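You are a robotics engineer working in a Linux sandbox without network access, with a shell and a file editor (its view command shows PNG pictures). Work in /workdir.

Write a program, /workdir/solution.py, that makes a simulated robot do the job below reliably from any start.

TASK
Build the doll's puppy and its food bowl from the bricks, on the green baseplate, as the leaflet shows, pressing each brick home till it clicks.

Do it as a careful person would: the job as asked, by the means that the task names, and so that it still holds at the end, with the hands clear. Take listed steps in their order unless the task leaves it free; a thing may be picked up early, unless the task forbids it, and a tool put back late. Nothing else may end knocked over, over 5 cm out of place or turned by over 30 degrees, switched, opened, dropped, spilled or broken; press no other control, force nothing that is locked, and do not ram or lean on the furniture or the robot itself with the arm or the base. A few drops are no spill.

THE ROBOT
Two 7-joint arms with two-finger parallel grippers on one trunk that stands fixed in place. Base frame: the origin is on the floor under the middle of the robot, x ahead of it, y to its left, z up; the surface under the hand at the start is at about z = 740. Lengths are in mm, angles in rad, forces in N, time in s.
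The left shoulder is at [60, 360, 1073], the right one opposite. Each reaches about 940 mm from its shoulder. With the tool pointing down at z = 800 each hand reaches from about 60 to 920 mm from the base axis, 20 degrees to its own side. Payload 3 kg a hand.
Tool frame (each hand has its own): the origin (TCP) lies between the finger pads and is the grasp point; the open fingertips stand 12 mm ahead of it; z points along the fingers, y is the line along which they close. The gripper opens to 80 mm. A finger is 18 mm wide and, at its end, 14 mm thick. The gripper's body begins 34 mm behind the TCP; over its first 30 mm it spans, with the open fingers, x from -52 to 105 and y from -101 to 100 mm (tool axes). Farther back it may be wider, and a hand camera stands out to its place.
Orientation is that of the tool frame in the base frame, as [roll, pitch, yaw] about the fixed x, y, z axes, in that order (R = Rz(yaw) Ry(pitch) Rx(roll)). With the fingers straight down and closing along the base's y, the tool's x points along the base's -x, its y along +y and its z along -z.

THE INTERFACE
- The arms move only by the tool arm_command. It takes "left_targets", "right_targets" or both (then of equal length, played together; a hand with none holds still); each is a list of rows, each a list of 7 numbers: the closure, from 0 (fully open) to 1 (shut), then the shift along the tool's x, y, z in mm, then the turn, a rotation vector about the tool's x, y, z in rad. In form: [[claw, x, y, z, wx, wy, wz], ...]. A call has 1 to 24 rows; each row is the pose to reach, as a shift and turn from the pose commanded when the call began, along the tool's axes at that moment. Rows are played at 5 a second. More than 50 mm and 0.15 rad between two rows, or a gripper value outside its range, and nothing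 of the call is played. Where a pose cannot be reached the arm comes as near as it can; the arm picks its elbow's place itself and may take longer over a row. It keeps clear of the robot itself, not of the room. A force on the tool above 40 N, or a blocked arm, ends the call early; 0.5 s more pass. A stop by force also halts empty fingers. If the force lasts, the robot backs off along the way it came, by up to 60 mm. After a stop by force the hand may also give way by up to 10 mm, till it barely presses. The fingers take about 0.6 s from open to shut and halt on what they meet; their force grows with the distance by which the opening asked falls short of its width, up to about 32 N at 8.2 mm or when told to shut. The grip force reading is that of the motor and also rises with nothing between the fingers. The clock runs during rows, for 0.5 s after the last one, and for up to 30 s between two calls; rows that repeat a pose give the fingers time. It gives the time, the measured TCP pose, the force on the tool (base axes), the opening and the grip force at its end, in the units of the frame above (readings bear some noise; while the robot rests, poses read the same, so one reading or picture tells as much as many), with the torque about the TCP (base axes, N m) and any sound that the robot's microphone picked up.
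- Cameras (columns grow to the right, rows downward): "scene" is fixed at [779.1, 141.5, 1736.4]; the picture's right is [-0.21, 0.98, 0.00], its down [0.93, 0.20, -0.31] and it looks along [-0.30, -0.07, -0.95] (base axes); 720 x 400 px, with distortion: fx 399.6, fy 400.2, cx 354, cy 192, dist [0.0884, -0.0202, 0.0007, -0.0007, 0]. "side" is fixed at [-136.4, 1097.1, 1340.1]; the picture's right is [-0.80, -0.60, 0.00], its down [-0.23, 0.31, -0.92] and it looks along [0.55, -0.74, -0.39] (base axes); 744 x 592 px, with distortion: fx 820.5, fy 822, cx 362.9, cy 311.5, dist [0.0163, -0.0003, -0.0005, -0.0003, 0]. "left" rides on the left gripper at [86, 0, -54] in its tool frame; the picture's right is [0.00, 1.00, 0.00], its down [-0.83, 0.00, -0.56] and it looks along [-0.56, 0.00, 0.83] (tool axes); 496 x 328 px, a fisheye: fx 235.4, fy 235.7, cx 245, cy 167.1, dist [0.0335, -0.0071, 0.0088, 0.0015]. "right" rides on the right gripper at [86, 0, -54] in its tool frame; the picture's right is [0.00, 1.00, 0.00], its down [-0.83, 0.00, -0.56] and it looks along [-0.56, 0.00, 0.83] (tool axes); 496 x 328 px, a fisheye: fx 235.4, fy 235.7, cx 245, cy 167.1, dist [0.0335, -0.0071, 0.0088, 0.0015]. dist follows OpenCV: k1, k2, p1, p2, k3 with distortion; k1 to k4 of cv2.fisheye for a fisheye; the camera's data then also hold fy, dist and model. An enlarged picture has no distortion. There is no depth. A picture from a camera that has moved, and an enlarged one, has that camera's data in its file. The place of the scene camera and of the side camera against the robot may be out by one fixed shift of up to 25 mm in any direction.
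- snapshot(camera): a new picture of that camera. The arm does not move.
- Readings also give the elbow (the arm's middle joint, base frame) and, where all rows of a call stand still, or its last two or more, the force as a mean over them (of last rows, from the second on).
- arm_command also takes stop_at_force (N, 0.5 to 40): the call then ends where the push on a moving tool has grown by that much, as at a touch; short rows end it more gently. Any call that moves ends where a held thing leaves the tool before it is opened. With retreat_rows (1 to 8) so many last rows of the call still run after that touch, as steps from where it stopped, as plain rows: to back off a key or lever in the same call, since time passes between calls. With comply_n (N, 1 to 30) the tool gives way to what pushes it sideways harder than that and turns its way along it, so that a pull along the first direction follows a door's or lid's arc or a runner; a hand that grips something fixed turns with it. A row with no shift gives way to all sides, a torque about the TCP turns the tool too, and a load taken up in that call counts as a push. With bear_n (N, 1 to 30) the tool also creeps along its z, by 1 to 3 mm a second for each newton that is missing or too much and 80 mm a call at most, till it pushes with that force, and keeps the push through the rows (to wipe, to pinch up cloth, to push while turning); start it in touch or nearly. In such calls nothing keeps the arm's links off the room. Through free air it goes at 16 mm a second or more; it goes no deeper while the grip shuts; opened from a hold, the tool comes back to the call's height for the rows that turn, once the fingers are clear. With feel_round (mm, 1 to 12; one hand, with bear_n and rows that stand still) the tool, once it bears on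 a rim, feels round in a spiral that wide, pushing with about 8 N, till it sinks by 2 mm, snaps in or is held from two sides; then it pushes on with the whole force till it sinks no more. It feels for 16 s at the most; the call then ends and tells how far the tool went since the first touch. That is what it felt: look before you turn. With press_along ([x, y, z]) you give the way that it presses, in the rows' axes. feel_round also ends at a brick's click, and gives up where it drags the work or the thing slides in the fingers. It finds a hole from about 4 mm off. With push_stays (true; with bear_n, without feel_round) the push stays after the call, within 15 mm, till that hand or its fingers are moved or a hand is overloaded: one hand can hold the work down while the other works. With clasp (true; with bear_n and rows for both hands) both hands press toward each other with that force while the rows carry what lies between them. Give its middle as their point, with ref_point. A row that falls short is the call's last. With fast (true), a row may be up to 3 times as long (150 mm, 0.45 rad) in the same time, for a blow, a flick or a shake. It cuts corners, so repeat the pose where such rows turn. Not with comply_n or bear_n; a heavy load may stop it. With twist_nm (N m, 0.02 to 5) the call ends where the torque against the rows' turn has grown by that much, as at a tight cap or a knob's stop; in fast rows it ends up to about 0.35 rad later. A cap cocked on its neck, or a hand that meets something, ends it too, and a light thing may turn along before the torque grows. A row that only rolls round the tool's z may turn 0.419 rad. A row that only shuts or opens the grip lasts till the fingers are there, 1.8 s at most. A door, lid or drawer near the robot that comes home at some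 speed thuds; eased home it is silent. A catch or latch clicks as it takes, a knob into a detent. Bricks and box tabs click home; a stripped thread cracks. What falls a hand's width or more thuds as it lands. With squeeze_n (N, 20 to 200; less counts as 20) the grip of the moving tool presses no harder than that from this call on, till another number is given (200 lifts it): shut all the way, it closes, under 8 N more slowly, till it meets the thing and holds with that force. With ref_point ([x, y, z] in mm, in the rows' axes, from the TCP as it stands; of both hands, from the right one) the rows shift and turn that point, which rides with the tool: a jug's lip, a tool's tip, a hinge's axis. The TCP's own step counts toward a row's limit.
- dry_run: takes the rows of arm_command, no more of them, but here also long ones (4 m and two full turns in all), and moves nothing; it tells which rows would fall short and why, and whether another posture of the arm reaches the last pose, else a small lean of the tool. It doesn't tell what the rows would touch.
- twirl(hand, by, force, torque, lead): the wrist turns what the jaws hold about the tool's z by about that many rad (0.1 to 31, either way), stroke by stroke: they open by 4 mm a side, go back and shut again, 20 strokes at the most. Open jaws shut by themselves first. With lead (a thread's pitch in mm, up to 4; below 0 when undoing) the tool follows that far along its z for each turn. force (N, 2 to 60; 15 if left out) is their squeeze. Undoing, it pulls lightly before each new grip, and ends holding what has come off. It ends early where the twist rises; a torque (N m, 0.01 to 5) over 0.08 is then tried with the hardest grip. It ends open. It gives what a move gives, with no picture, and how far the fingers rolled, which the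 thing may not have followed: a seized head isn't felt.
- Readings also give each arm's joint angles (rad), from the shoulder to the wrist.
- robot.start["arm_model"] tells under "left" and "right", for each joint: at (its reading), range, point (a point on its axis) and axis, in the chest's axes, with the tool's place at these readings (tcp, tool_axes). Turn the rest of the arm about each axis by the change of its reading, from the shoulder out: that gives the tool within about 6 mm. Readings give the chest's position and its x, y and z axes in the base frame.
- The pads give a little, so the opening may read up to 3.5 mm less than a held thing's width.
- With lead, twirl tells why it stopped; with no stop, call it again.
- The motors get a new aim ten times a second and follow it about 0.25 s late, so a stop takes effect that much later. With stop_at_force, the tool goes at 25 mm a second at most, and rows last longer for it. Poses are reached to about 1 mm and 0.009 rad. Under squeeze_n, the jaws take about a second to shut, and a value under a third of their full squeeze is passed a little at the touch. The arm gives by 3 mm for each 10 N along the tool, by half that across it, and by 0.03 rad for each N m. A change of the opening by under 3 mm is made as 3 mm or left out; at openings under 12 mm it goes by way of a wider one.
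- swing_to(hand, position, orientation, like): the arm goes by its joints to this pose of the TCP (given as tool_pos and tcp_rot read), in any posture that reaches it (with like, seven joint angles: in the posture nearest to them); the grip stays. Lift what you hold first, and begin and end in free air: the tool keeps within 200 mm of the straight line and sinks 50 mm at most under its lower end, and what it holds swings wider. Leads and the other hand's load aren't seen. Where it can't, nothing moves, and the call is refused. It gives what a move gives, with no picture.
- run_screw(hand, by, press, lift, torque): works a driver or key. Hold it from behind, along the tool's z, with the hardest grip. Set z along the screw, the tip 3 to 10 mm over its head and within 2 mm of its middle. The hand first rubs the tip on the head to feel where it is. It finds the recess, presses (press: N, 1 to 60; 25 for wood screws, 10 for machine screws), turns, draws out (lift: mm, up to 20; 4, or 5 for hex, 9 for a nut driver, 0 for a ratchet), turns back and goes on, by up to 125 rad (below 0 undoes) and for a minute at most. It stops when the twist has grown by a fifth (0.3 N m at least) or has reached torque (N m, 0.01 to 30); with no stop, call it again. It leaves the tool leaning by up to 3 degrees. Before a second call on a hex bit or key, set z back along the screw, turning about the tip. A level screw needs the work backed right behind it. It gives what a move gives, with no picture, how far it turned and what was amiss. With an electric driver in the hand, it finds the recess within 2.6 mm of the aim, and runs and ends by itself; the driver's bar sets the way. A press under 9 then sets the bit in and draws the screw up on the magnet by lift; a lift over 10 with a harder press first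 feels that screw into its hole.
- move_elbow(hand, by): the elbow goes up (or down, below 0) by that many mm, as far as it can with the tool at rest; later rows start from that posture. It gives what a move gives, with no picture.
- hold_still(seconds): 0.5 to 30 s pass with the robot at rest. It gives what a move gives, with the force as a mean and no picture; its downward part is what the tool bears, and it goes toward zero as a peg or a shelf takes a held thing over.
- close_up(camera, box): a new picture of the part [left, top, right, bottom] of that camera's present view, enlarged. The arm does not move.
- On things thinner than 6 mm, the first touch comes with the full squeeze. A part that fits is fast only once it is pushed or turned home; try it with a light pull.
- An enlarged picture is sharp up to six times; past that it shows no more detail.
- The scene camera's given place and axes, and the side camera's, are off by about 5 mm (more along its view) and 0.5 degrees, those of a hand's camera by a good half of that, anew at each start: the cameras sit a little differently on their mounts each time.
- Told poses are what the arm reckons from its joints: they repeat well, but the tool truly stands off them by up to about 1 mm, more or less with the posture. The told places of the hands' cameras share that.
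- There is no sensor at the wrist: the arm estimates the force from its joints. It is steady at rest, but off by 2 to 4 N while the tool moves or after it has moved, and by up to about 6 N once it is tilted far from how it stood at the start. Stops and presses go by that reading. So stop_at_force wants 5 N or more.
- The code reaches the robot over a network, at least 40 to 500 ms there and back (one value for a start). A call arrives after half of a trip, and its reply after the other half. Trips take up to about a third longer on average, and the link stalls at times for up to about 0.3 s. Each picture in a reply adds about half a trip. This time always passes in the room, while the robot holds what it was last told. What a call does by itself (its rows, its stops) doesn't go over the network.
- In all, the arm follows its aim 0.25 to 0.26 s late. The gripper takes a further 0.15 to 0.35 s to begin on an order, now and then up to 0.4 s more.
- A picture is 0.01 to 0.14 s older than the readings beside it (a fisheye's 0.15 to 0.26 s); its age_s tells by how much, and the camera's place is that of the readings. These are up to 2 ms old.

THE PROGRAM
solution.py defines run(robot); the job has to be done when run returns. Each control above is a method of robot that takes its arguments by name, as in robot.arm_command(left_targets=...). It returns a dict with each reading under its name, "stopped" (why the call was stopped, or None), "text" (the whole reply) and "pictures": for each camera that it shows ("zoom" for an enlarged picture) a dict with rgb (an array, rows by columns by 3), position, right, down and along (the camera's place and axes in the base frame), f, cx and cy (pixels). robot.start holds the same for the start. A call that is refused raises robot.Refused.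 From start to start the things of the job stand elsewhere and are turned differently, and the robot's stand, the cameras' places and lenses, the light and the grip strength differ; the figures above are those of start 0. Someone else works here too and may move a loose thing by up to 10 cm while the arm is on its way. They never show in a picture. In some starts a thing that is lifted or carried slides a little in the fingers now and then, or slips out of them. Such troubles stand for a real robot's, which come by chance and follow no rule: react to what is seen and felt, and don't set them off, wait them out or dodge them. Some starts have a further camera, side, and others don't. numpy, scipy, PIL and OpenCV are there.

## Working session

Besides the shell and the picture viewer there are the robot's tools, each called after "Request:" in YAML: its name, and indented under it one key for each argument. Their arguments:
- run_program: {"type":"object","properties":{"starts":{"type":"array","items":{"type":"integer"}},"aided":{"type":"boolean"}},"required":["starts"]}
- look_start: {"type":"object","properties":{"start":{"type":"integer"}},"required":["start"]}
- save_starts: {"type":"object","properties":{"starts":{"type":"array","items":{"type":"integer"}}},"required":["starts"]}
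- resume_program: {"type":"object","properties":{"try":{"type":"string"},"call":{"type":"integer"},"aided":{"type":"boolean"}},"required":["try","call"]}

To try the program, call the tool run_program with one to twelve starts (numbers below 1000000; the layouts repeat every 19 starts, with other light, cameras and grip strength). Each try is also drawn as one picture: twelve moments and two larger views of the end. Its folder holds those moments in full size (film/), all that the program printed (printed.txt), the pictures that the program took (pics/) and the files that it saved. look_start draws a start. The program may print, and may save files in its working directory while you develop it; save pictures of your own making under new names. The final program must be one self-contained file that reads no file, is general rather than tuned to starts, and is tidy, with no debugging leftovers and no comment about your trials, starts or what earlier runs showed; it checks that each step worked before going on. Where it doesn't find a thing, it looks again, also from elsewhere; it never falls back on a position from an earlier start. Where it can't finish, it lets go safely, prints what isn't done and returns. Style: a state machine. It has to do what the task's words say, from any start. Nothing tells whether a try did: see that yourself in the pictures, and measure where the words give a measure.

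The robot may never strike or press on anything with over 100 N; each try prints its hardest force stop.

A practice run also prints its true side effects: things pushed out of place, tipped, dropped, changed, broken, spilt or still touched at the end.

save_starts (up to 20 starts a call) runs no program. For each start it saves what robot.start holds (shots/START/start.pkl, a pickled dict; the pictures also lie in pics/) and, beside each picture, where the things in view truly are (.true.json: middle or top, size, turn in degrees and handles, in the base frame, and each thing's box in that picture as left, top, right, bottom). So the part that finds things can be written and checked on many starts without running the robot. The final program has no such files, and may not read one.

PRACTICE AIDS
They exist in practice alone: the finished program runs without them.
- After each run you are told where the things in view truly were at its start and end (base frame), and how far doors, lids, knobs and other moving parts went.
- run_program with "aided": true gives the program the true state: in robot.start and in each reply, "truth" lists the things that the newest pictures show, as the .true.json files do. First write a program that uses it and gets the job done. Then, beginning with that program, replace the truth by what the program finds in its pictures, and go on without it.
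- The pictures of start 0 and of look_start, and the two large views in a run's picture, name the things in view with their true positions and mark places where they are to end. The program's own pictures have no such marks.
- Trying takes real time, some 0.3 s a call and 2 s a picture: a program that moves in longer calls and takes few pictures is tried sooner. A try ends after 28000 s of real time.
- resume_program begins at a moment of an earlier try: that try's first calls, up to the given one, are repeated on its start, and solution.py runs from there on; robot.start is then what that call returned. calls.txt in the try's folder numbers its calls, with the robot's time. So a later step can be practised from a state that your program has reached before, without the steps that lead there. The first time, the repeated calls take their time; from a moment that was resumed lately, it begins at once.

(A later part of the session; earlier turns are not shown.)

```bash
cd /workdir && sed -n '1195,1345p' runs/063_start18/log.txt | cut -c1-210 | grep -v "cmd.*[0-9]$" | cut -c1-200 | tail -75
```

```text
2011.5    SUNK 1.5 [-0.38 -0.78  3.05  0.82  5.18  0.03] clicks 0 F 6.4 gap 3.3
2012.8    SUNK 1.5 [-0.63 -0.59  3.06  0.82  7.18 -0.97] clicks 0 F 8.1 gap 3.4
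2014.0    SUNK 1.5 [-0.78 -0.54  2.97  3.81  9.18 -1.16] clicks 0 F 11.2 gap 3.4
2015.6    SUNK -4.2 [-0.63 -0.72  3.06 -0.18  7.18  1.09] clicks 0 F 4.0 gap 3.4
2015.6    sight err [-0.35 -0.86  3.07  0.23  5.17  1.17] held [ -0.16   0.08  -2.87 -64.81   0.1    0.26] gap 3.3 seat [ 0.61  0.25  1.65 -3.98  5.9   0.56] pic 322:0.65 322:0.65
2017.8    SUNK -4.2 [-0.08 -1.01  5.15 -2.77  2.17  1.36] clicks 0 F -0.1 gap 5.2
2017.8    sight err [ 0.16 -1.03  5.28 -2.06  3.1   1.37] held [ -0.1    0.08  -2.87 -64.69  -0.84   0.53] gap 5.2 seat [ 0.7   0.49  1.51 -4.78  5.66  0.79] pic 323:0.66 323:0.63
2017.8 ALIGN (real 2868 call 965)
2021.0    ALIGNED 17 [-0.73 -0.    5.48 -2.06  3.1   1.37]
2021.0 PRESS (real 2871 call 967)
2022.4    SUNK 2.5 [-1.24  0.06  2.98 -2.06  3.1   1.37] clicks 0 F -0.4 gap 3.7
2022.4    sight err [-0.5  -0.23  2.95 -2.46  3.74 -4.86] held [ -0.15   0.1   -2.87 -64.16  -0.17   0.53] gap 3.2 seat [ 0.93  1.24  1.55 -4.92  5.92  7.03] pic 324:0.68 324:0.66
2024.2    SUNK 1.5 [-0.76 -0.    2.26 -0.47  5.74 -4.98] clicks 0 F 0.4 gap 2.7
2025.5    SUNK 1.5 [-0.86 -0.01  1.76 -0.47  5.74 -4.98] clicks 0 F 2.6 gap 2.3
2026.8    SUNK 1.5 [-0.56 -0.28  1.07 -0.48  6.74 -6.98] clicks 0 F 3.6 gap 1.4
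2028.3    SUNK 1.5 [-0.67 -0.14 -0.73  1.52  6.75 -7.1 ] clicks 0 F 4.1 gap -0.4
2029.5    SUNK 1.5 [-0.67 -0.14 -0.73  1.52  6.75 -7.1 ] clicks 0 F 7.4 gap -0.4
2030.7    SUNK 1.5 [-0.71 -0.12 -0.82  2.51  8.75 -7.17] clicks 0 F 9.4 gap -0.4
2032.1    SUNK -3.3 [-0.57 -0.11 -0.83  2.51  6.75 -7.17] clicks 0 F 3.9 gap -0.5
2032.1    sight err [-0.8   0.04 -0.81  2.72  7.48 -3.24] held [ -0.17   0.21  -2.85 -59.79  -0.76   0.99] gap -0.4 seat [ 0.76  1.12  1.56 -1.27  5.53  3.53] pic 325:0.70 325:0.65
2032.1 RELEASE (real 2888 call 977)
2035.8 VERIFY (real 2891 call 979)
2035.8 TAMP (real 2891 call 980) pic 326:0.64 326:0.60
2043.1    cmd l 2  [660.7, 80.1, 878.7] F [0.8, 0.1, 4.0] w 0.0 j 0.2 0.6 0.2 1.8 -0.2 0.8 0.5 heard: click
2046.4 VERIFY (real 2898 call 987)
2046.4 CHOOSE (real 2899 call 988) pic 327:0.64 327:0.60
2046.4    JOB right orange 2x4 plate [814.4 -35.5 755.1 | 38.7] seat 18 spot False cost 120 grip 35 w 32 open 47 slack 7
2046.4 REACH (real 2899 call 988)
2056.6    seen pic 328 orange 2x4 plate 0.86 [809.1 -42.3 740.0 | 38.6] expected [808.8 -39.9 740.0 | 38.7]
2058.8 GRASP (real 2906 call 992)
2063.2    TAKEN [ 0.65  0.   -1.18  0.    3.62  0.  ] z 1.41
2063.2 APPROACH (real 2909 call 995)
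2067.3    sight err [ 0.03  0.26 28.81  0.78  7.62  6.6 ] held [-0.8  -0.13  1.05  1.11 -1.55  3.61] gap 28.8 seat [ 0.15 -0.27  1.35  3.44  0.59 -1.66] pic 330:0.68 331:0.80 331:0.61
2067.3 ALIGN (real 2916 call 998)
2070.4    sight err [ 0.02  0.18 25.48  5.47  0.69 -1.66] held [-0.8  -0.1   1.05  1.83 -1.6   3.9 ] gap 25.4 seat [ 0.13 -0.22  1.24  3.77  0.61 -1.  ] pic 332:0.81 332:0.61
2072.7    sight err [ 0.02 -0.1   9.38  6.03 -1.13  3.95] held [-0.84 -0.09  1.07  1.74 -1.26  5.31] gap 9.4 seat [ 0.16 -0.19  1.35  4.23 -0.87 -5.2 ] pic 333:0.82 333:0.69
2074.5    sight err [-0.11 -0.16  5.59 -5.62  0.57  4.07] held [-0.85 -0.1   1.08  1.36 -0.98  5.05] gap 5.7 seat [ 0.17 -0.17  1.03  4.18 -1.92 -5.47] pic 334:0.82 334:0.73
2077.5    ALIGNED 18 [ 0.22 -0.08  5.1   2.25 -1.44 -3.32]
2077.5 PRESS (real 2925 call 1006)
2079.0    SUNK 2.1 [ 0.19  0.04  4.09  3.42 -0.44 -2.53] clicks 0 F 1.4 gap 4.0
2079.0    sight err [ 0.19  0.    4.02  2.78 -1.01 -0.93] held [-0.86 -0.1   1.07  1.36 -0.69  5.31] gap 3.9 seat [ 0.15 -0.21  1.1   3.55 -2.2  -6.82] pic 335:0.81 335:0.71
2081.2    SUNK 4.0 [ 0.14 -0.05  3.5  -1.34  1.99 -0.19] clicks 0 F 6.5 gap 3.4
2082.8    SUNK 4.0 [-0.15 -0.2   3.3  -3.31  1.99  0.16] clicks 0 F 12.7 gap 3.4
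2084.4    SUNK 4.0 [-0.21 -0.14  2.77 -5.27  5.99 -0.48] clicks 0 F 17.4 gap 2.9
2086.1    SUNK 4.0 [-0.39 -0.35  0.67 -5.27  5.99 -0.48] clicks 0 F 19.9 gap 0.9
2087.7    SUNK 4.0 [-0.48 -0.38  0.12 -6.25 11.99 -1.28] clicks 0 F 25.0 gap 0.4
2088.9    SUNK 1.9 [-0.67 -0.52 -0.48 -8.21 11.99 -0.92] clicks 0 F 27.2 gap -0.1
2091.9    SUNK -16.5 [-0.06 -0.4  -0.32 -2.32  3.98 -2.01] clicks 0 F 3.8 gap -0.3
2091.9    sight err [-0.   -0.04  0.02  1.56 -5.26 -1.65] held [-0.8  -0.1   1.71 -3.21 12.98  5.4 ] gap 0.0 seat [ 0.27  0.14  1.39  2.85  2.21 -7.06] pic 336:0.80 336:0.75
2091.9 RELEASE (real 2953 call 1016)
2095.9 VERIFY (real 2956 call 1018)
2095.9 TAMP (real 2957 call 1019) pic 337:0.69 337:0.84
2111.8    cmd r 8  [694.1, 78.1, 908.3] F [-0.7, -0.6, -0.6] w 0.0 j 0.8 0.8 -0.2 1.3 0.1 0.9 0.7 heard: click
2113.4 VERIFY (real 2972 call 1029)
2113.4 CHOOSE (real 2973 call 1030) pic 338:0.67 338:0.84
2113.4    JOB left pink 2x2 plate [780.1 326.4 753.7 | -55.1] seat 19 spot False cost 48 grip 0 w 32 open 47 slack 76
2113.4 REACH (real 2973 call 1030)
2125.1    seen pic 339 pink 2x2 plate 0.76 [781.2 325.5 740.0 | 34.4] expected [780.1 326.4 740.0 | 34.9]
2126.9 GRASP (real 2980 call 1035)
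2130.9    TAKEN [ 0.41  0.   -1.48  0.    3.81  0.  ] z 1.48
2130.9 APPROACH (real 2983 call 1038)
2138.9    sight err [ 0.66  1.52 29.48  2.77  2.26 -3.52] held [ 0.2   0.37  1.55  3.38 -0.35  0.81] gap 28.8 seat [-0.27  0.16  1.47  0.63 -4.71 -0.56] pic 341:0.59 342:0.73 342:0.69
2138.9 ALIGN (real 2992 call 1043)
2141.8    sight err [-0.29  0.14 24.96  1.87  1.53  4.44] held [ 0.21  0.37  1.56  3.34 -0.87  0.48] gap 25.3 seat [-0.58  0.41  1.1  -0.13 -4.33  0.15] pic 343:0.74 343:0.70
2144.0    sight err [-0.12  0.21 10.13  2.27  1.46  5.42] held [ 0.21  0.38  1.55  2.42 -0.5   0.92] gap 10.2 seat [-0.41  0.36  1.01 -1.11 -4.35 -0.38] pic 344:0.75 344:0.71
2146.0    sight err [ 0.54 -0.65  5.09 -4.3  -2.2  -1.37] held [ 0.2   0.37  1.54  1.55 -0.29  1.06] gap 4.7 seat [-0.44  0.2   1.25 -2.66 -4.58 -2.44] pic 345:0.76 345:0.77
2154.0    ALIGNED 19 [ 0.06  0.21  4.79 -4.3  -2.2  -1.37]
2154.0 PRESS (real 3007 call 1055)
2155.3    SUNK 1.8 [ 0.22  0.13  4.59 -3.29 -6.2  -1.38] clicks 0 F 3.8 gap 4.4
2155.3    sight err [-0.09  0.06  4.78 -3.79 -6.36 -1.4 ] held [ 0.21  0.37  1.53  1.53 -0.69  0.76] gap 4.9 seat [-0.49  0.5   1.05 -2.83 -4.48 -2.71] pic 346:0.77 346:0.76
2157.5    SUNK 4.0 [-0.07  0.15  3.78 -4.79 -8.36 -1.4 ] clicks 0 F 6.8 gap 3.8
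2159.1    SUNK 4.0 [-0.36  0.02  1.08 -4.79 -8.36 -1.4 ] clicks 0 F 10.2 gap 1.4
2160.6    SUNK 3.8 [-0.35  0.05  0.98 -2.79 -9.35 -1.4 ] clicks 0 F 15.8 gap 1.2
2161.8    cmd l 2  [685.1, 77.1, 881.6] F [0.1, -0.7, 17.9] w 31.0 j 0.0 0.7 0.5 1.6 -0.4 0.9 -2.6 heard: click
2161.8    SUNK 1.0 [ -0.19  -0.37   0.38  -4.79 -11.36  -1.41] clicks 1 F 17.9 gap 0.5
```

Request:
run_program:
  starts: [97,98,99,100,101,102,103,104,105,106,107,108]

```text
start 97: the program ran to its end; ended at 1444 s after 811 calls; force stops 0; side effects: none; picture: runs/064_start97/film.png
truly, at the start (base frame, mm): green base plate middle [711.0, 8.0, 745.0], turned -90.0 degrees; white two-by-two brick middle [771.0, -171.0, 752.0], turned 79.0 degrees; white two-by-two brick middle [856.0, 62.0, 752.0], turned 59.0 degrees; orange two-by-two brick middle [536.0, 121.0, 752.0], turned -6.0 degrees; orange two-by-two brick middle [645.0, -354.0, 752.0], turned 25.0 degrees; blue two-by-two brick middle [781.0, 398.0, 752.0], turned 140.0 degrees; yellow two-by-two building tile middle [667.0, -114.0, 743.0], turned 8.0 degrees; white two-by-six building plate middle [717.0, 308.0, 745.0], turned 63.0 degrees; orange two-by-four brick middle [587.0, -282.0, 752.0], turned 122.0 degrees; white two-by-two brick middle [861.0, -340.0, 752.0], turned 163.0 degrees; brown two-by-two building tile middle [590.0, 309.0, 743.0], turned 139.0 degrees; orange two-by-two sloped brick middle [802.0, 146.0, 752.0], turned 32.0 degrees; red two-by-two building plate middle [608.0, -53.0, 745.0], turned 5.0 degrees; white two-by-three brick middle [539.0, 38.0, 752.0], turned -88.0 degrees; orange two-by-four building plate middle [835.0, -36.0, 745.0], turned 29.0 degrees; black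 one-by-two building tile middle [617.0, 211.0, 743.0], turned -18.0 degrees
truly, at the end (base frame, mm): green base plate middle [706.0, 8.0, 745.0], turned -91.0 degrees; white two-by-two brick middle [707.0, 56.0, 758.0], turned 179.0 degrees; white two-by-two brick middle [706.0, -8.0, 803.0], turned -1.0 degrees; orange two-by-two brick middle [707.0, 56.0, 777.0], turned 179.0 degrees; orange two-by-two brick middle [707.0, -8.0, 854.0], turned 179.0 degrees; blue two-by-two brick middle [673.0, -55.0, 758.0], turned -1.0 degrees; yellow two-by-two building tile middle [673.0, -55.0, 769.0], turned -91.0 degrees; white two-by-six building plate middle [707.0, 24.0, 790.0], turned 89.0 degrees; orange two-by-four brick middle [707.0, 40.0, 803.0], turned 89.0 degrees; white two-by-two brick middle [706.0, -8.0, 758.0], turned -91.0 degrees; brown two-by-two building tile middle [707.0, 24.0, 814.0], turned 89.0 degrees; orange two-by-two sloped brick middle [707.0, 56.0, 822.0], turned -91.0 degrees; red two-by-two building plate middle [706.0, -8.0, 816.0], turned 89.0 degrees; white two-by-three brick middle [706.0, -16.0, 829.0], turned -91.0 degrees; orange two-by-four building plate middle [707.0, -8.0, 841.0], turned -1.0 degrees; black one-by-two building tile middle [706.0, -32.0, 839.0], turned -1.0 degrees
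reach: the white 2x2 brick is not where it was
approach: the right hand was stopped in row 22 (right hand): the held thing left the tool; the commanded pose is now the measured one
approach: the right hand was stopped in row 5 (right hand): the held thing left the tool; the commanded pose is now the measured one

start 98: the program ran to its end; ended at 2184 s after 788 calls; force stops 0; side effects: none; picture: runs/064_start98/film.png
truly, at the start (base frame, mm): green base plate middle [561.0, 52.0, 745.0], turned -89.0 degrees; white two-by-two brick middle [616.0, -233.0, 752.0], turned 124.0 degrees; white two-by-two brick middle [600.0, 183.0, 752.0], turned 162.0 degrees; orange two-by-two brick middle [521.0, 326.0, 752.0], turned -83.0 degrees; orange two-by-two brick middle [467.0, -295.0, 752.0], turned 120.0 degrees; blue two-by-two brick middle [411.0, 144.0, 752.0], turned 130.0 degrees; yellow two-by-two building tile middle [393.0, 79.0, 743.0], turned 33.0 degrees; white two-by-six building plate middle [590.0, 417.0, 745.0], turned 50.0 degrees; orange two-by-four brick middle [466.0, -165.0, 752.0], turned 170.0 degrees; white two-by-two brick middle [428.0, -25.0, 752.0], turned 88.0 degrees; brown two-by-two building tile middle [537.0, 210.0, 743.0], turned -69.0 degrees; orange two-by-two sloped brick middle [402.0, 260.0, 752.0], turned 163.0 degrees; red two-by-two building plate middle [457.0, -239.0, 745.0], turned -92.0 degrees; white two-by-three brick middle [364.0, 404.0, 752.0], turned -78.0 degrees; orange two-by-four building plate middle [654.0, -116.0, 745.0], turned -95.0 degrees; black one-by-two building tile middle [474.0, 254.0, 743.0], turned -171.0 degrees
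truly, at the end (base frame, mm): green base plate middle [559.0, 54.0, 745.0], turned -88.0 degrees; white two-by-two brick middle [558.0, 70.0, 758.0], turned -178.0 degrees; white two-by-two brick middle [600.0, 182.0, 752.0], turned 162.0 degrees; orange two-by-two brick middle [558.0, 70.0, 777.0], turned 2.0 degrees; orange two-by-two brick middle [467.0, -295.0, 752.0], turned 120.0 degrees; blue two-by-two brick middle [589.0, 119.0, 758.0], turned -178.0 degrees; yellow two-by-two building tile middle [588.0, 119.0, 769.0], turned 92.0 degrees; white two-by-six building plate middle [422.0, 27.0, 788.0], turned -45.0 degrees; orange two-by-four brick middle [466.0, -165.0, 752.0], turned 170.0 degrees; white two-by-two brick middle [560.0, 6.0, 758.0], turned -178.0 degrees; brown two-by-two building tile middle [536.0, 208.0, 743.0], turned -68.0 degrees; orange two-by-two sloped brick middle [402.0, 260.0, 752.0], turned 163.0 degrees; red two-by-two building plate middle [457.0, -239.0, 745.0], turned -92.0 degrees; white two-by-three brick middle [364.0, 404.0, 752.0], turned -78.0 degrees; orange two-by-four building plate middle [654.0, -116.0, 745.0], turned -95.0 degrees; black one-by-two building tile middle [474.0, 254.0, 743.0], turned -171.0 degrees
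approach: the left hand was stopped in row 17 (left hand): the held thing left the tool; the commanded pose is now the measured one
grasp: the left hand was stopped in row 1 (left hand): the force on the tool changed by as much as was asked; the commanded pose now lies on the row's line, as far along as the tool got
no white 2x6 plate can be found and taken
not done: step 5, white 2x6 plate
not done: step 6, orange 2x4 brick
not done: step 6, white 2x2 brick
not done: step 7, brown 2x2 tile
not done: step 7, red 2x2 plate
not done: step 7, orange sloped brick
not done: step 8, white 2x3 brick
not done: step 9, orange 2x4 plate
not done: step 9, black 1x2 tile
not done: step 10, orange 2x2 brick
not done: step 10, brown 1x2 brick
not done: step 10, brown 1x2 brick
not done: step 11, orange 2x4 plate
not done: step 11, pink 2x2 plate

start 99: the program ran to its end; ended at 976 s after 675 calls; force stops 0; side effects: none; picture: runs/064_start99/film.png
truly, at the start (base frame, mm): green base plate middle [664.0, -47.0, 745.0], turned -92.0 degrees; white two-by-two brick middle [528.0, -53.0, 752.0], turned -128.0 degrees; white two-by-two brick middle [567.0, 64.0, 752.0], turned 70.0 degrees; orange two-by-two brick middle [511.0, 23.0, 752.0], turned 180.0 degrees; orange two-by-two brick middle [686.0, -239.0, 752.0], turned -129.0 degrees; blue two-by-two brick middle [520.0, 220.0, 752.0], turned 164.0 degrees; yellow two-by-two building tile middle [752.0, -297.0, 743.0], turned 8.0 degrees; white two-by-six building plate middle [766.0, 362.0, 745.0], turned -158.0 degrees; orange two-by-four brick middle [582.0, -232.0, 752.0], turned -143.0 degrees; white two-by-two brick middle [536.0, -125.0, 752.0], turned -171.0 degrees; brown two-by-two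 building tile middle [854.0, 290.0, 743.0], turned 153.0 degrees; orange two-by-two sloped brick middle [606.0, 210.0, 752.0], turned -150.0 degrees; red two-by-two building plate middle [615.0, -371.0, 745.0], turned 129.0 degrees; white two-by-three brick middle [642.0, 273.0, 752.0], turned -30.0 degrees; orange two-by-four building plate middle [773.0, -72.0, 745.0], turned 7.0 degrees; black one-by-two building tile middle [510.0, 100.0, 743.0], turned -120.0 degrees
truly, at the end (base frame, mm): green base plate middle [662.0, -48.0, 745.0], turned -91.0 degrees; white two-by-two brick middle [661.0, -64.0, 758.0], turned -1.0 degrees; white two-by-two brick middle [662.0, -64.0, 803.0], turned -1.0 degrees; orange two-by-two brick middle [661.0, -64.0, 777.0], turned 89.0 degrees; orange two-by-two brick middle [662.0, -64.0, 854.0], turned -1.0 degrees; blue two-by-two brick middle [629.0, -112.0, 758.0], turned -91.0 degrees; yellow two-by-two building tile middle [629.0, -112.0, 769.0], turned 179.0 degrees; white two-by-six building plate middle [662.0, -32.0, 790.0], turned 89.0 degrees; orange two-by-four brick middle [662.0, -16.0, 803.0], turned -91.0 degrees; white two-by-two brick middle [662.0, 0.0, 758.0], turned 89.0 degrees; brown two-by-two building tile middle [662.0, -32.0, 814.0], turned 89.0 degrees; orange two-by-two sloped brick middle [662.0, 0.0, 822.0], turned -91.0 degrees; red two-by-two building plate middle [662.0, -64.0, 816.0], turned 179.0 degrees; white two-by-three brick middle [662.0, -72.0, 829.0], turned -91.0 degrees; orange two-by-four building plate middle [662.0, -64.0, 867.0], turned -1.0 degrees; black one-by-two building tile middle [662.0, -88.0, 839.0], turned 179.0 degrees

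start 100: the program ran to its end; ended at 1043 s after 690 calls; force stops 0; side effects: none; picture: runs/064_start100/film.png
truly, at the start (base frame, mm): green base plate middle [579.0, -84.0, 745.0], turned -92.0 degrees; white two-by-two brick middle [480.0, -321.0, 752.0], turned 12.0 degrees; white two-by-two brick middle [513.0, 110.0, 752.0], turned 133.0 degrees; orange two-by-two brick middle [700.0, -58.0, 752.0], turned 170.0 degrees; orange two-by-two brick middle [610.0, -325.0, 752.0], turned -112.0 degrees; blue two-by-two brick middle [723.0, 328.0, 752.0], turned 64.0 degrees; yellow two-by-two building tile middle [695.0, -308.0, 743.0], turned -28.0 degrees; white two-by-six building plate middle [666.0, 206.0, 745.0], turned -104.0 degrees; orange two-by-four brick middle [566.0, 49.0, 752.0], turned 14.0 degrees; white two-by-two brick middle [626.0, -426.0, 752.0], turned 161.0 degrees; brown two-by-two building tile middle [447.0, 167.0, 743.0], turned -165.0 degrees; orange two-by-two sloped brick middle [467.0, 19.0, 752.0], turned -146.0 degrees; red two-by-two building plate middle [520.0, -487.0, 745.0], turned 72.0 degrees; white two-by-three brick middle [583.0, -227.0, 752.0], turned 15.0 degrees; orange two-by-four building plate middle [720.0, -192.0, 745.0], turned -25.0 degrees; black one-by-two building tile middle [450.0, 85.0, 743.0], turned -3.0 degrees
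truly, at the end (base frame, mm): green base plate middle [584.0, -81.0, 745.0], turned -91.0 degrees; white two-by-two brick middle [585.0, -33.0, 758.0], turned 179.0 degrees; white two-by-two brick middle [584.0, -97.0, 758.0], turned -1.0 degrees; orange two-by-two brick middle [584.0, -97.0, 854.0], turned -1.0 degrees; orange two-by-two brick middle [584.0, -97.0, 777.0], turned -1.0 degrees; blue two-by-two brick middle [551.0, -144.0, 758.0], turned -91.0 degrees; yellow two-by-two building tile middle [551.0, -144.0, 769.0], turned 179.0 degrees; white two-by-six building plate middle [585.0, -65.0, 790.0], turned -91.0 degrees; orange two-by-four brick middle [585.0, -49.0, 803.0], turned -91.0 degrees; white two-by-two brick middle [584.0, -97.0, 803.0], turned 179.0 degrees; brown two-by-two building tile middle [585.0, -65.0, 814.0], turned 89.0 degrees; orange two-by-two sloped brick middle [585.0, -33.0, 822.0], turned -91.0 degrees; red two-by-two building plate middle [584.0, -97.0, 816.0], turned 89.0 degrees; white two-by-three brick middle [584.0, -105.0, 829.0], turned -91.0 degrees; orange two-by-four building plate middle [584.0, -97.0, 867.0], turned 179.0 degrees; black one-by-two building tile middle [584.0, -121.0, 839.0], turned -1.0 degrees
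reach: the brown 2x2 tile is not where it was

start 101: the program ran to its end; ended at 848 s after 674 calls; force stops 0; side effects: none; picture: runs/064_start101/film.png
truly, at the start (base frame, mm): green base plate middle [561.0, 52.0, 745.0], turned -89.0 degrees; white two-by-two brick middle [684.0, -121.0, 752.0], turned -3.0 degrees; white two-by-two brick middle [653.0, 372.0, 752.0], turned -144.0 degrees; orange two-by-two brick middle [535.0, 354.0, 752.0], turned 45.0 degrees; orange two-by-two brick middle [568.0, -201.0, 752.0], turned -146.0 degrees; blue two-by-two brick middle [441.0, 56.0, 752.0], turned 61.0 degrees; yellow two-by-two building tile middle [468.0, -37.0, 743.0], turned 84.0 degrees; white two-by-six building plate middle [628.0, 267.0, 745.0], turned -22.0 degrees; orange two-by-four brick middle [686.0, -36.0, 752.0], turned -65.0 degrees; white two-by-two brick middle [640.0, -219.0, 752.0], turned -44.0 degrees; brown two-by-two building tile middle [534.0, 237.0, 743.0], turned -123.0 degrees; orange two-by-two sloped brick middle [652.0, 53.0, 752.0], turned 140.0 degrees; red two-by-two building plate middle [450.0, 196.0, 745.0], turned 168.0 degrees; white two-by-three brick middle [508.0, 429.0, 752.0], turned 155.0 degrees; orange two-by-four building plate middle [418.0, -143.0, 745.0], turned -89.0 degrees; black one-by-two building tile middle [551.0, 180.0, 743.0], turned -71.0 degrees
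truly, at the end (base frame, mm): green base plate middle [560.0, 53.0, 745.0], turned -88.0 degrees; white two-by-two brick middle [560.0, 69.0, 803.0], turned 92.0 degrees; white two-by-two brick middle [560.0, 69.0, 758.0], turned -88.0 degrees; orange two-by-two brick middle [562.0, 5.0, 777.0], turned 92.0 degrees; orange two-by-two brick middle [559.0, 69.0, 854.0], turned -88.0 degrees; blue two-by-two brick middle [590.0, 118.0, 758.0], turned 92.0 degrees; yellow two-by-two building tile middle [590.0, 118.0, 769.0], turned 92.0 degrees; white two-by-six building plate middle [561.0, 37.0, 790.0], turned -88.0 degrees; orange two-by-four brick middle [561.0, 21.0, 803.0], turned -88.0 degrees; white two-by-two brick middle [562.0, 5.0, 758.0], turned 2.0 degrees; brown two-by-two building tile middle [561.0, 37.0, 814.0], turned -178.0 degrees; orange two-by-two sloped brick middle [561.0, 5.0, 822.0], turned 92.0 degrees; red two-by-two building plate middle [560.0, 69.0, 816.0], turned 92.0 degrees; white two-by-three brick middle [559.0, 77.0, 829.0], turned 92.0 degrees; orange two-by-four building plate middle [559.0, 69.0, 841.0], turned 2.0 degrees; black one-by-two building tile middle [559.0, 93.0, 839.0], turned -178.0 degrees
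reach: the orange 2x2 brick is not where it was

start 102: the program ran to its end; ended at 912 s after 740 calls; force stops 0; side effects: none; picture: runs/064_start102/film.png
truly, at the start (base frame, mm): green base plate middle [667.0, 80.0, 745.0], turned 91.0 degrees; white two-by-two brick middle [423.0, 1.0, 752.0], turned 27.0 degrees; white two-by-two brick middle [581.0, 165.0, 752.0], turned 90.0 degrees; orange two-by-two brick middle [712.0, 253.0, 752.0], turned 151.0 degrees; orange two-by-two brick middle [580.0, -103.0, 752.0], turned -102.0 degrees; blue two-by-two brick middle [548.0, 97.0, 752.0], turned 118.0 degrees; yellow two-by-two building tile middle [450.0, -224.0, 743.0], turned 179.0 degrees; white two-by-six building plate middle [450.0, 272.0, 745.0], turned -56.0 degrees; orange two-by-four brick middle [597.0, -218.0, 752.0], turned -97.0 degrees; white two-by-two brick middle [566.0, -45.0, 752.0], turned 93.0 degrees; brown two-by-two building tile middle [563.0, 253.0, 743.0], turned 15.0 degrees; orange two-by-two sloped brick middle [842.0, 315.0, 752.0], turned 121.0 degrees; red two-by-two building plate middle [657.0, -72.0, 745.0], turned 139.0 degrees; white two-by-three brick middle [611.0, 415.0, 752.0], turned -47.0 degrees; orange two-by-four building plate middle [472.0, -148.0, 745.0], turned 74.0 degrees; black one-by-two building tile middle [643.0, 252.0, 743.0], turned 138.0 degrees
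truly, at the end (base frame, mm): green base plate middle [667.0, 79.0, 745.0], turned 90.0 degrees; white two-by-two brick middle [667.0, 95.0, 803.0], turned 90.0 degrees; white two-by-two brick middle [667.0, 31.0, 758.0], turned 90.0 degrees; orange two-by-two brick middle [667.0, 95.0, 854.0], turned -180.0 degrees; orange two-by-two brick middle [667.0, 31.0, 777.0], turned -90.0 degrees; blue two-by-two brick middle [699.0, 143.0, 758.0], turned -90.0 degrees; yellow two-by-two building tile middle [699.0, 143.0, 769.0], turned -90.0 degrees; white two-by-six building plate middle [667.0, 63.0, 790.0], turned -90.0 degrees; orange two-by-four brick middle [667.0, 47.0, 803.0], turned -90.0 degrees; white two-by-two brick middle [667.0, 95.0, 758.0], turned -180.0 degrees; brown two-by-two building tile middle [667.0, 63.0, 814.0], turned 0.0 degrees; orange two-by-two sloped brick middle [667.0, 31.0, 822.0], turned 90.0 degrees; red two-by-two building plate middle [667.0, 95.0, 816.0], turned -180.0 degrees; white two-by-three brick middle [667.0, 103.0, 829.0], turned -90.0 degrees; orange two-by-four building plate middle [667.0, 95.0, 841.0], turned -180.0 degrees; black one-by-two building tile middle [667.0, 119.0, 839.0], turned -180.0 degrees

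start 103: the program ran to its end; ended at 1148 s after 759 calls; force stops 0; side effects: none; picture: runs/064_start103/film.png
truly, at the start (base frame, mm): green base plate middle [703.0, 174.0, 745.0], turned 174.0 degrees; white two-by-two brick middle [572.0, -162.0, 752.0], turned 76.0 degrees; white two-by-two brick middle [614.0, 272.0, 752.0], turned 71.0 degrees; orange two-by-two brick middle [584.0, 94.0, 752.0], turned -164.0 degrees; orange two-by-two brick middle [496.0, 85.0, 752.0], turned 109.0 degrees; blue two-by-two brick middle [735.0, 449.0, 752.0], turned 46.0 degrees; yellow two-by-two building tile middle [586.0, -330.0, 743.0], turned -126.0 degrees; white two-by-six building plate middle [622.0, 441.0, 745.0], turned 148.0 degrees; orange two-by-four brick middle [853.0, -199.0, 752.0], turned -73.0 degrees; white two-by-two brick middle [575.0, -58.0, 752.0], turned 156.0 degrees; brown two-by-two building tile middle [694.0, 334.0, 743.0], turned -16.0 degrees; orange two-by-two sloped brick middle [532.0, 374.0, 752.0], turned 126.0 degrees; red two-by-two building plate middle [666.0, -204.0, 745.0], turned 168.0 degrees; white two-by-three brick middle [615.0, 31.0, 752.0], turned -160.0 degrees; orange two-by-four building plate middle [691.0, -66.0, 745.0], turned -162.0 degrees; black one-by-two building tile middle [672.0, 271.0, 743.0], turned 126.0 degrees
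truly, at the end (base frame, mm): green base plate middle [702.0, 176.0, 745.0], turned 175.0 degrees; white two-by-two brick middle [686.0, 177.0, 803.0], turned 175.0 degrees; white two-by-two brick middle [750.0, 171.0, 758.0], turned 85.0 degrees; orange two-by-two brick middle [686.0, 177.0, 777.0], turned -95.0 degrees; orange two-by-two brick middle [750.0, 171.0, 777.0], turned 175.0 degrees; blue two-by-two brick middle [641.0, 214.0, 758.0], turned 175.0 degrees; yellow two-by-two building tile middle [641.0, 214.0, 769.0], turned -95.0 degrees; white two-by-six building plate middle [718.0, 174.0, 790.0], turned 175.0 degrees; orange two-by-four brick middle [734.0, 173.0, 803.0], turned -5.0 degrees; white two-by-two brick middle [686.0, 177.0, 758.0], turned -95.0 degrees; brown two-by-two building tile middle [718.0, 174.0, 814.0], turned -5.0 degrees; orange two-by-two sloped brick middle [750.0, 171.0, 822.0], turned 175.0 degrees; red two-by-two building plate middle [686.0, 177.0, 816.0], turned -5.0 degrees; white two-by-three brick middle [678.0, 178.0, 829.0], turned -5.0 degrees; orange two-by-four building plate middle [686.0, 177.0, 841.0], turned -95.0 degrees; black one-by-two building tile middle [662.0, 179.0, 839.0], turned 85.0 degrees
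a piece is loose on its seat

start 104: the program ran to its end; ended at 989 s after 758 calls; force stops 0; side effects: none; picture: runs/064_start104/film.png
truly, at the start (base frame, mm): green base plate middle [620.0, 115.0, 745.0], turned 8.0 degrees; white two-by-two brick middle [718.0, -218.0, 752.0], turned 48.0 degrees; white two-by-two brick middle [612.0, 299.0, 752.0], turned -117.0 degrees; orange two-by-two brick middle [681.0, 267.0, 752.0], turned -10.0 degrees; orange two-by-two brick middle [567.0, -80.0, 752.0], turned 83.0 degrees; blue two-by-two brick middle [673.0, -57.0, 752.0], turned 39.0 degrees; yellow two-by-two building tile middle [497.0, 61.0, 743.0], turned 113.0 degrees; white two-by-six building plate middle [742.0, 313.0, 745.0], turned -91.0 degrees; orange two-by-four brick middle [724.0, -132.0, 752.0], turned -58.0 degrees; white two-by-two brick middle [781.0, -35.0, 752.0], turned -74.0 degrees; brown two-by-two building tile middle [540.0, 490.0, 743.0], turned -84.0 degrees; orange two-by-two sloped brick middle [766.0, 146.0, 752.0], turned -87.0 degrees; red two-by-two building plate middle [505.0, -285.0, 745.0], turned 179.0 degrees; white two-by-three brick middle [647.0, 21.0, 752.0], turned 179.0 degrees; orange two-by-four building plate middle [769.0, 71.0, 745.0], turned -103.0 degrees; black one-by-two building tile middle [492.0, 337.0, 743.0], turned 25.0 degrees
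truly, at the end (base frame, mm): green base plate middle [617.0, 114.0, 745.0], turned 8.0 degrees; white two-by-two brick middle [602.0, 112.0, 758.0], turned -172.0 degrees; white two-by-two brick middle [665.0, 121.0, 758.0], turned -82.0 degrees; orange two-by-two brick middle [665.0, 121.0, 777.0], turned 8.0 degrees; orange two-by-two brick middle [602.0, 112.0, 777.0], turned -172.0 degrees; blue two-by-two brick middle [550.0, 137.0, 758.0], turned -172.0 degrees; yellow two-by-two building tile middle [550.0, 137.0, 769.0], turned -82.0 degrees; white two-by-six building plate middle [633.0, 116.0, 790.0], turned 8.0 degrees; orange two-by-four brick middle [649.0, 118.0, 803.0], turned 8.0 degrees; white two-by-two brick middle [602.0, 112.0, 803.0], turned -82.0 degrees; brown two-by-two building tile middle [633.0, 116.0, 814.0], turned -172.0 degrees; orange two-by-two sloped brick middle [665.0, 120.0, 822.0], turned -172.0 degrees; red two-by-two building plate middle [602.0, 112.0, 816.0], turned -82.0 degrees; white two-by-three brick middle [594.0, 110.0, 829.0], turned -172.0 degrees; orange two-by-four building plate middle [602.0, 112.0, 841.0], turned 98.0 degrees; black one-by-two building tile middle [578.0, 108.0, 839.0], turned 98.0 degrees
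reach: the white 2x2 brick is not where it was

start 105: the program ran to its end; ended at 1141 s after 719 calls; force stops 0; side effects: none; picture: runs/064_start105/film.png
truly, at the start (base frame, mm): green base plate middle [536.0, -84.0, 745.0], turned 166.0 degrees; white two-by-two brick middle [664.0, -91.0, 752.0], turned 108.0 degrees; white two-by-two brick middle [562.0, 366.0, 752.0], turned -131.0 degrees; orange two-by-two brick middle [636.0, 87.0, 752.0], turned -145.0 degrees; orange two-by-two brick middle [480.0, -365.0, 752.0], turned 31.0 degrees; blue two-by-two brick middle [687.0, 169.0, 752.0], turned 0.0 degrees; yellow two-by-two building tile middle [540.0, -262.0, 743.0], turned 120.0 degrees; white two-by-six building plate middle [511.0, 281.0, 745.0], turned 144.0 degrees; orange two-by-four brick middle [447.0, -211.0, 752.0], turned 160.0 degrees; white two-by-two brick middle [695.0, -281.0, 752.0], turned 163.0 degrees; brown two-by-two building tile middle [500.0, 199.0, 743.0], turned -40.0 degrees; orange two-by-two sloped brick middle [463.0, 38.0, 752.0], turned 7.0 degrees; red two-by-two building plate middle [403.0, -101.0, 745.0], turned -83.0 degrees; white two-by-three brick middle [557.0, 35.0, 752.0], turned 10.0 degrees; orange two-by-four building plate middle [635.0, -398.0, 745.0], turned -38.0 degrees; black one-by-two building tile middle [500.0, 131.0, 743.0], turned -100.0 degrees
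truly, at the end (base frame, mm): green base plate middle [536.0, -85.0, 745.0], turned 165.0 degrees; white two-by-two brick middle [583.0, -97.0, 758.0], turned -105.0 degrees; white two-by-two brick middle [521.0, -81.0, 758.0], turned -104.0 degrees; orange two-by-two brick middle [521.0, -81.0, 854.0], turned -105.0 degrees; orange two-by-two brick middle [583.0, -97.0, 777.0], turned 166.0 degrees; blue two-by-two brick middle [482.0, -38.0, 758.0], turned 165.0 degrees; yellow two-by-two building tile middle [482.0, -38.0, 769.0], turned -105.0 degrees; white two-by-six building plate middle [552.0, -89.0, 790.0], turned 165.0 degrees; orange two-by-four brick middle [567.0, -93.0, 803.0], turned 166.0 degrees; white two-by-two brick middle [521.0, -81.0, 803.0], turned -105.0 degrees; brown two-by-two building tile middle [552.0, -89.0, 814.0], turned -14.0 degrees; orange two-by-two sloped brick middle [583.0, -97.0, 822.0], turned 166.0 degrees; red two-by-two building plate middle [521.0, -81.0, 816.0], turned 75.0 degrees; white two-by-three brick middle [513.0, -79.0, 829.0], turned -15.0 degrees; orange two-by-four building plate middle [521.0, -81.0, 867.0], turned 75.0 degrees; black one-by-two building tile middle [498.0, -75.0, 839.0], turned -105.0 degrees
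reach: the white 2x2 brick is not where it was

start 106: the program ran to its end; ended at 876 s after 711 calls; force stops 0; side effects: none; picture: runs/064_start106/film.png
truly, at the start (base frame, mm): green base plate middle [558.0, -118.0, 745.0], turned -90.0 degrees; white two-by-two brick middle [577.0, -383.0, 752.0], turned 1.0 degrees; white two-by-two brick middle [584.0, 133.0, 752.0], turned -47.0 degrees; orange two-by-two brick middle [521.0, 70.0, 752.0], turned -11.0 degrees; orange two-by-two brick middle [504.0, -333.0, 752.0], turned -69.0 degrees; blue two-by-two brick middle [681.0, 199.0, 752.0], turned 165.0 degrees; yellow two-by-two building tile middle [626.0, -446.0, 743.0], turned -104.0 degrees; white two-by-six building plate middle [432.0, 0.0, 745.0], turned -155.0 degrees; orange two-by-four brick middle [423.0, -232.0, 752.0], turned 75.0 degrees; white two-by-two brick middle [674.0, -171.0, 752.0], turned 134.0 degrees; brown two-by-two building tile middle [618.0, 34.0, 743.0], turned 69.0 degrees; orange two-by-two sloped brick middle [464.0, 224.0, 752.0], turned -13.0 degrees; red two-by-two building plate middle [425.0, -148.0, 745.0], turned -99.0 degrees; white two-by-three brick middle [661.0, -86.0, 752.0], turned -73.0 degrees; orange two-by-four building plate middle [538.0, -472.0, 745.0], turned 173.0 degrees; black one-by-two building tile middle [472.0, 77.0, 743.0], turned -69.0 degrees
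truly, at the end (base frame, mm): green base plate middle [556.0, -115.0, 745.0], turned -89.0 degrees; white two-by-two brick middle [555.0, -67.0, 758.0], turned -178.0 degrees; white two-by-two brick middle [557.0, -131.0, 758.0], turned -179.0 degrees; orange two-by-two brick middle [557.0, -131.0, 854.0], turned 91.0 degrees; orange two-by-two brick middle [555.0, -67.0, 777.0], turned 92.0 degrees; blue two-by-two brick middle [526.0, -180.0, 758.0], turned 2.0 degrees; yellow two-by-two building tile middle [526.0, -180.0, 769.0], turned 2.0 degrees; white two-by-six building plate middle [556.0, -99.0, 790.0], turned -89.0 degrees; orange two-by-four brick middle [556.0, -83.0, 803.0], turned 91.0 degrees; white two-by-two brick middle [557.0, -131.0, 803.0], turned -178.0 degrees; brown two-by-two building tile middle [556.0, -99.0, 814.0], turned 92.0 degrees; orange two-by-two sloped brick middle [555.0, -67.0, 822.0], turned -88.0 degrees; red two-by-two building plate middle [557.0, -131.0, 816.0], turned 2.0 degrees; white two-by-three brick middle [557.0, -139.0, 829.0], turned 91.0 degrees; orange two-by-four building plate middle [557.0, -131.0, 867.0], turned 1.0 degrees; black one-by-two building tile middle [558.0, -155.0, 839.0], turned 1.0 degrees
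reach: the orange 2x4 plate is not where it was

start 107: the program ran to its end; ended at 914 s after 691 calls; force stops 0; side effects: none; picture: runs/064_start107/film.png
truly, at the start (base frame, mm): green base plate middle [532.0, 93.0, 745.0], turned 83.0 degrees; white two-by-two brick middle [604.0, -152.0, 752.0], turned -57.0 degrees; white two-by-two brick middle [485.0, 265.0, 752.0], turned 6.0 degrees; orange two-by-two brick middle [432.0, 467.0, 752.0], turned 30.0 degrees; orange two-by-two brick middle [686.0, 122.0, 752.0], turned -31.0 degrees; blue two-by-two brick middle [711.0, -19.0, 752.0], turned -5.0 degrees; yellow two-by-two building tile middle [410.0, -227.0, 743.0], turned -34.0 degrees; white two-by-six building plate middle [525.0, 418.0, 745.0], turned -138.0 degrees; orange two-by-four brick middle [508.0, -265.0, 752.0], turned -6.0 degrees; white two-by-two brick middle [580.0, -229.0, 752.0], turned -85.0 degrees; brown two-by-two building tile middle [429.0, 219.0, 743.0], turned 135.0 degrees; orange two-by-two sloped brick middle [630.0, 155.0, 752.0], turned -90.0 degrees; red two-by-two building plate middle [499.0, -144.0, 745.0], turned -131.0 degrees; white two-by-three brick middle [492.0, -43.0, 752.0], turned -131.0 degrees; orange two-by-four building plate middle [611.0, -76.0, 745.0], turned -168.0 degrees; black one-by-two building tile middle [690.0, 267.0, 743.0], turned 83.0 degrees
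truly, at the end (base frame, mm): green base plate middle [529.0, 91.0, 745.0], turned 85.0 degrees; white two-by-two brick middle [528.0, 75.0, 758.0], turned 85.0 degrees; white two-by-two brick middle [534.0, 139.0, 758.0], turned -95.0 degrees; orange two-by-two brick middle [529.0, 75.0, 854.0], turned -95.0 degrees; orange two-by-two brick middle [528.0, 75.0, 777.0], turned 175.0 degrees; blue two-by-two brick middle [492.0, 30.0, 758.0], turned 175.0 degrees; yellow two-by-two building tile middle [492.0, 30.0, 769.0], turned 85.0 degrees; white two-by-six building plate middle [531.0, 107.0, 790.0], turned 85.0 degrees; orange two-by-four brick middle [533.0, 123.0, 803.0], turned 85.0 degrees; white two-by-two brick middle [528.0, 75.0, 803.0], turned -95.0 degrees; brown two-by-two building tile middle [531.0, 107.0, 814.0], turned 85.0 degrees; orange two-by-two sloped brick middle [534.0, 139.0, 822.0], turned -95.0 degrees; red two-by-two building plate middle [528.0, 75.0, 816.0], turned -95.0 degrees; white two-by-three brick middle [528.0, 67.0, 829.0], turned -95.0 degrees; orange two-by-four building plate middle [529.0, 75.0, 841.0], turned 175.0 degrees; black one-by-two building tile middle [526.0, 51.0, 839.0], turned -5.0 degrees

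start 108: the program ran to its end; ended at 983 s after 681 calls; force stops 0; side effects: none; picture: runs/064_start108/film.png
truly, at the start (base frame, mm): green base plate middle [635.0, 83.0, 745.0], turned 46.0 degrees; white two-by-two brick middle [429.0, -304.0, 752.0], turned 40.0 degrees; white two-by-two brick middle [390.0, 277.0, 752.0], turned -30.0 degrees; orange two-by-two brick middle [420.0, 90.0, 752.0], turned -98.0 degrees; orange two-by-two brick middle [434.0, -200.0, 752.0], turned 113.0 degrees; blue two-by-two brick middle [582.0, 208.0, 752.0], turned -13.0 degrees; yellow two-by-two building tile middle [569.0, -135.0, 743.0], turned -75.0 degrees; white two-by-six building plate middle [402.0, 458.0, 745.0], turned 126.0 degrees; orange two-by-four brick middle [545.0, -205.0, 752.0], turned 55.0 degrees; white two-by-two brick middle [505.0, 120.0, 752.0], turned -44.0 degrees; brown two-by-two building tile middle [568.0, 404.0, 743.0], turned -157.0 degrees; orange two-by-two sloped brick middle [605.0, 306.0, 752.0], turned -110.0 degrees; red two-by-two building plate middle [473.0, -108.0, 745.0], turned -123.0 degrees; white two-by-three brick middle [457.0, 256.0, 752.0], turned 45.0 degrees; orange two-by-four building plate middle [634.0, -50.0, 745.0], turned 18.0 degrees; black one-by-two building tile middle [487.0, 18.0, 743.0], turned 18.0 degrees
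truly, at the end (base frame, mm): green base plate middle [629.0, 80.0, 745.0], turned 45.0 degrees; white two-by-two brick middle [618.0, 68.0, 803.0], turned -135.0 degrees; white two-by-two brick middle [663.0, 114.0, 758.0], turned 45.0 degrees; orange two-by-two brick middle [663.0, 114.0, 777.0], turned 45.0 degrees; orange two-by-two brick middle [618.0, 69.0, 854.0], turned -45.0 degrees; blue two-by-two brick middle [561.0, 57.0, 758.0], turned 135.0 degrees; yellow two-by-two building tile middle [562.0, 57.0, 769.0], turned 135.0 degrees; white two-by-six building plate middle [641.0, 91.0, 790.0], turned -135.0 degrees; orange two-by-four brick middle [652.0, 103.0, 803.0], turned -135.0 degrees; white two-by-two brick middle [618.0, 68.0, 758.0], turned 45.0 degrees; brown two-by-two building tile middle [641.0, 91.0, 814.0], turned -45.0 degrees; orange two-by-two sloped brick middle [663.0, 114.0, 822.0], turned -135.0 degrees; red two-by-two building plate middle [618.0, 68.0, 816.0], turned 45.0 degrees; white two-by-three brick middle [613.0, 63.0, 829.0], turned -135.0 degrees; orange two-by-four building plate middle [618.0, 69.0, 867.0], turned -45.0 degrees; black one-by-two building tile middle [601.0, 52.0, 840.0], turned -45.0 degrees
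```

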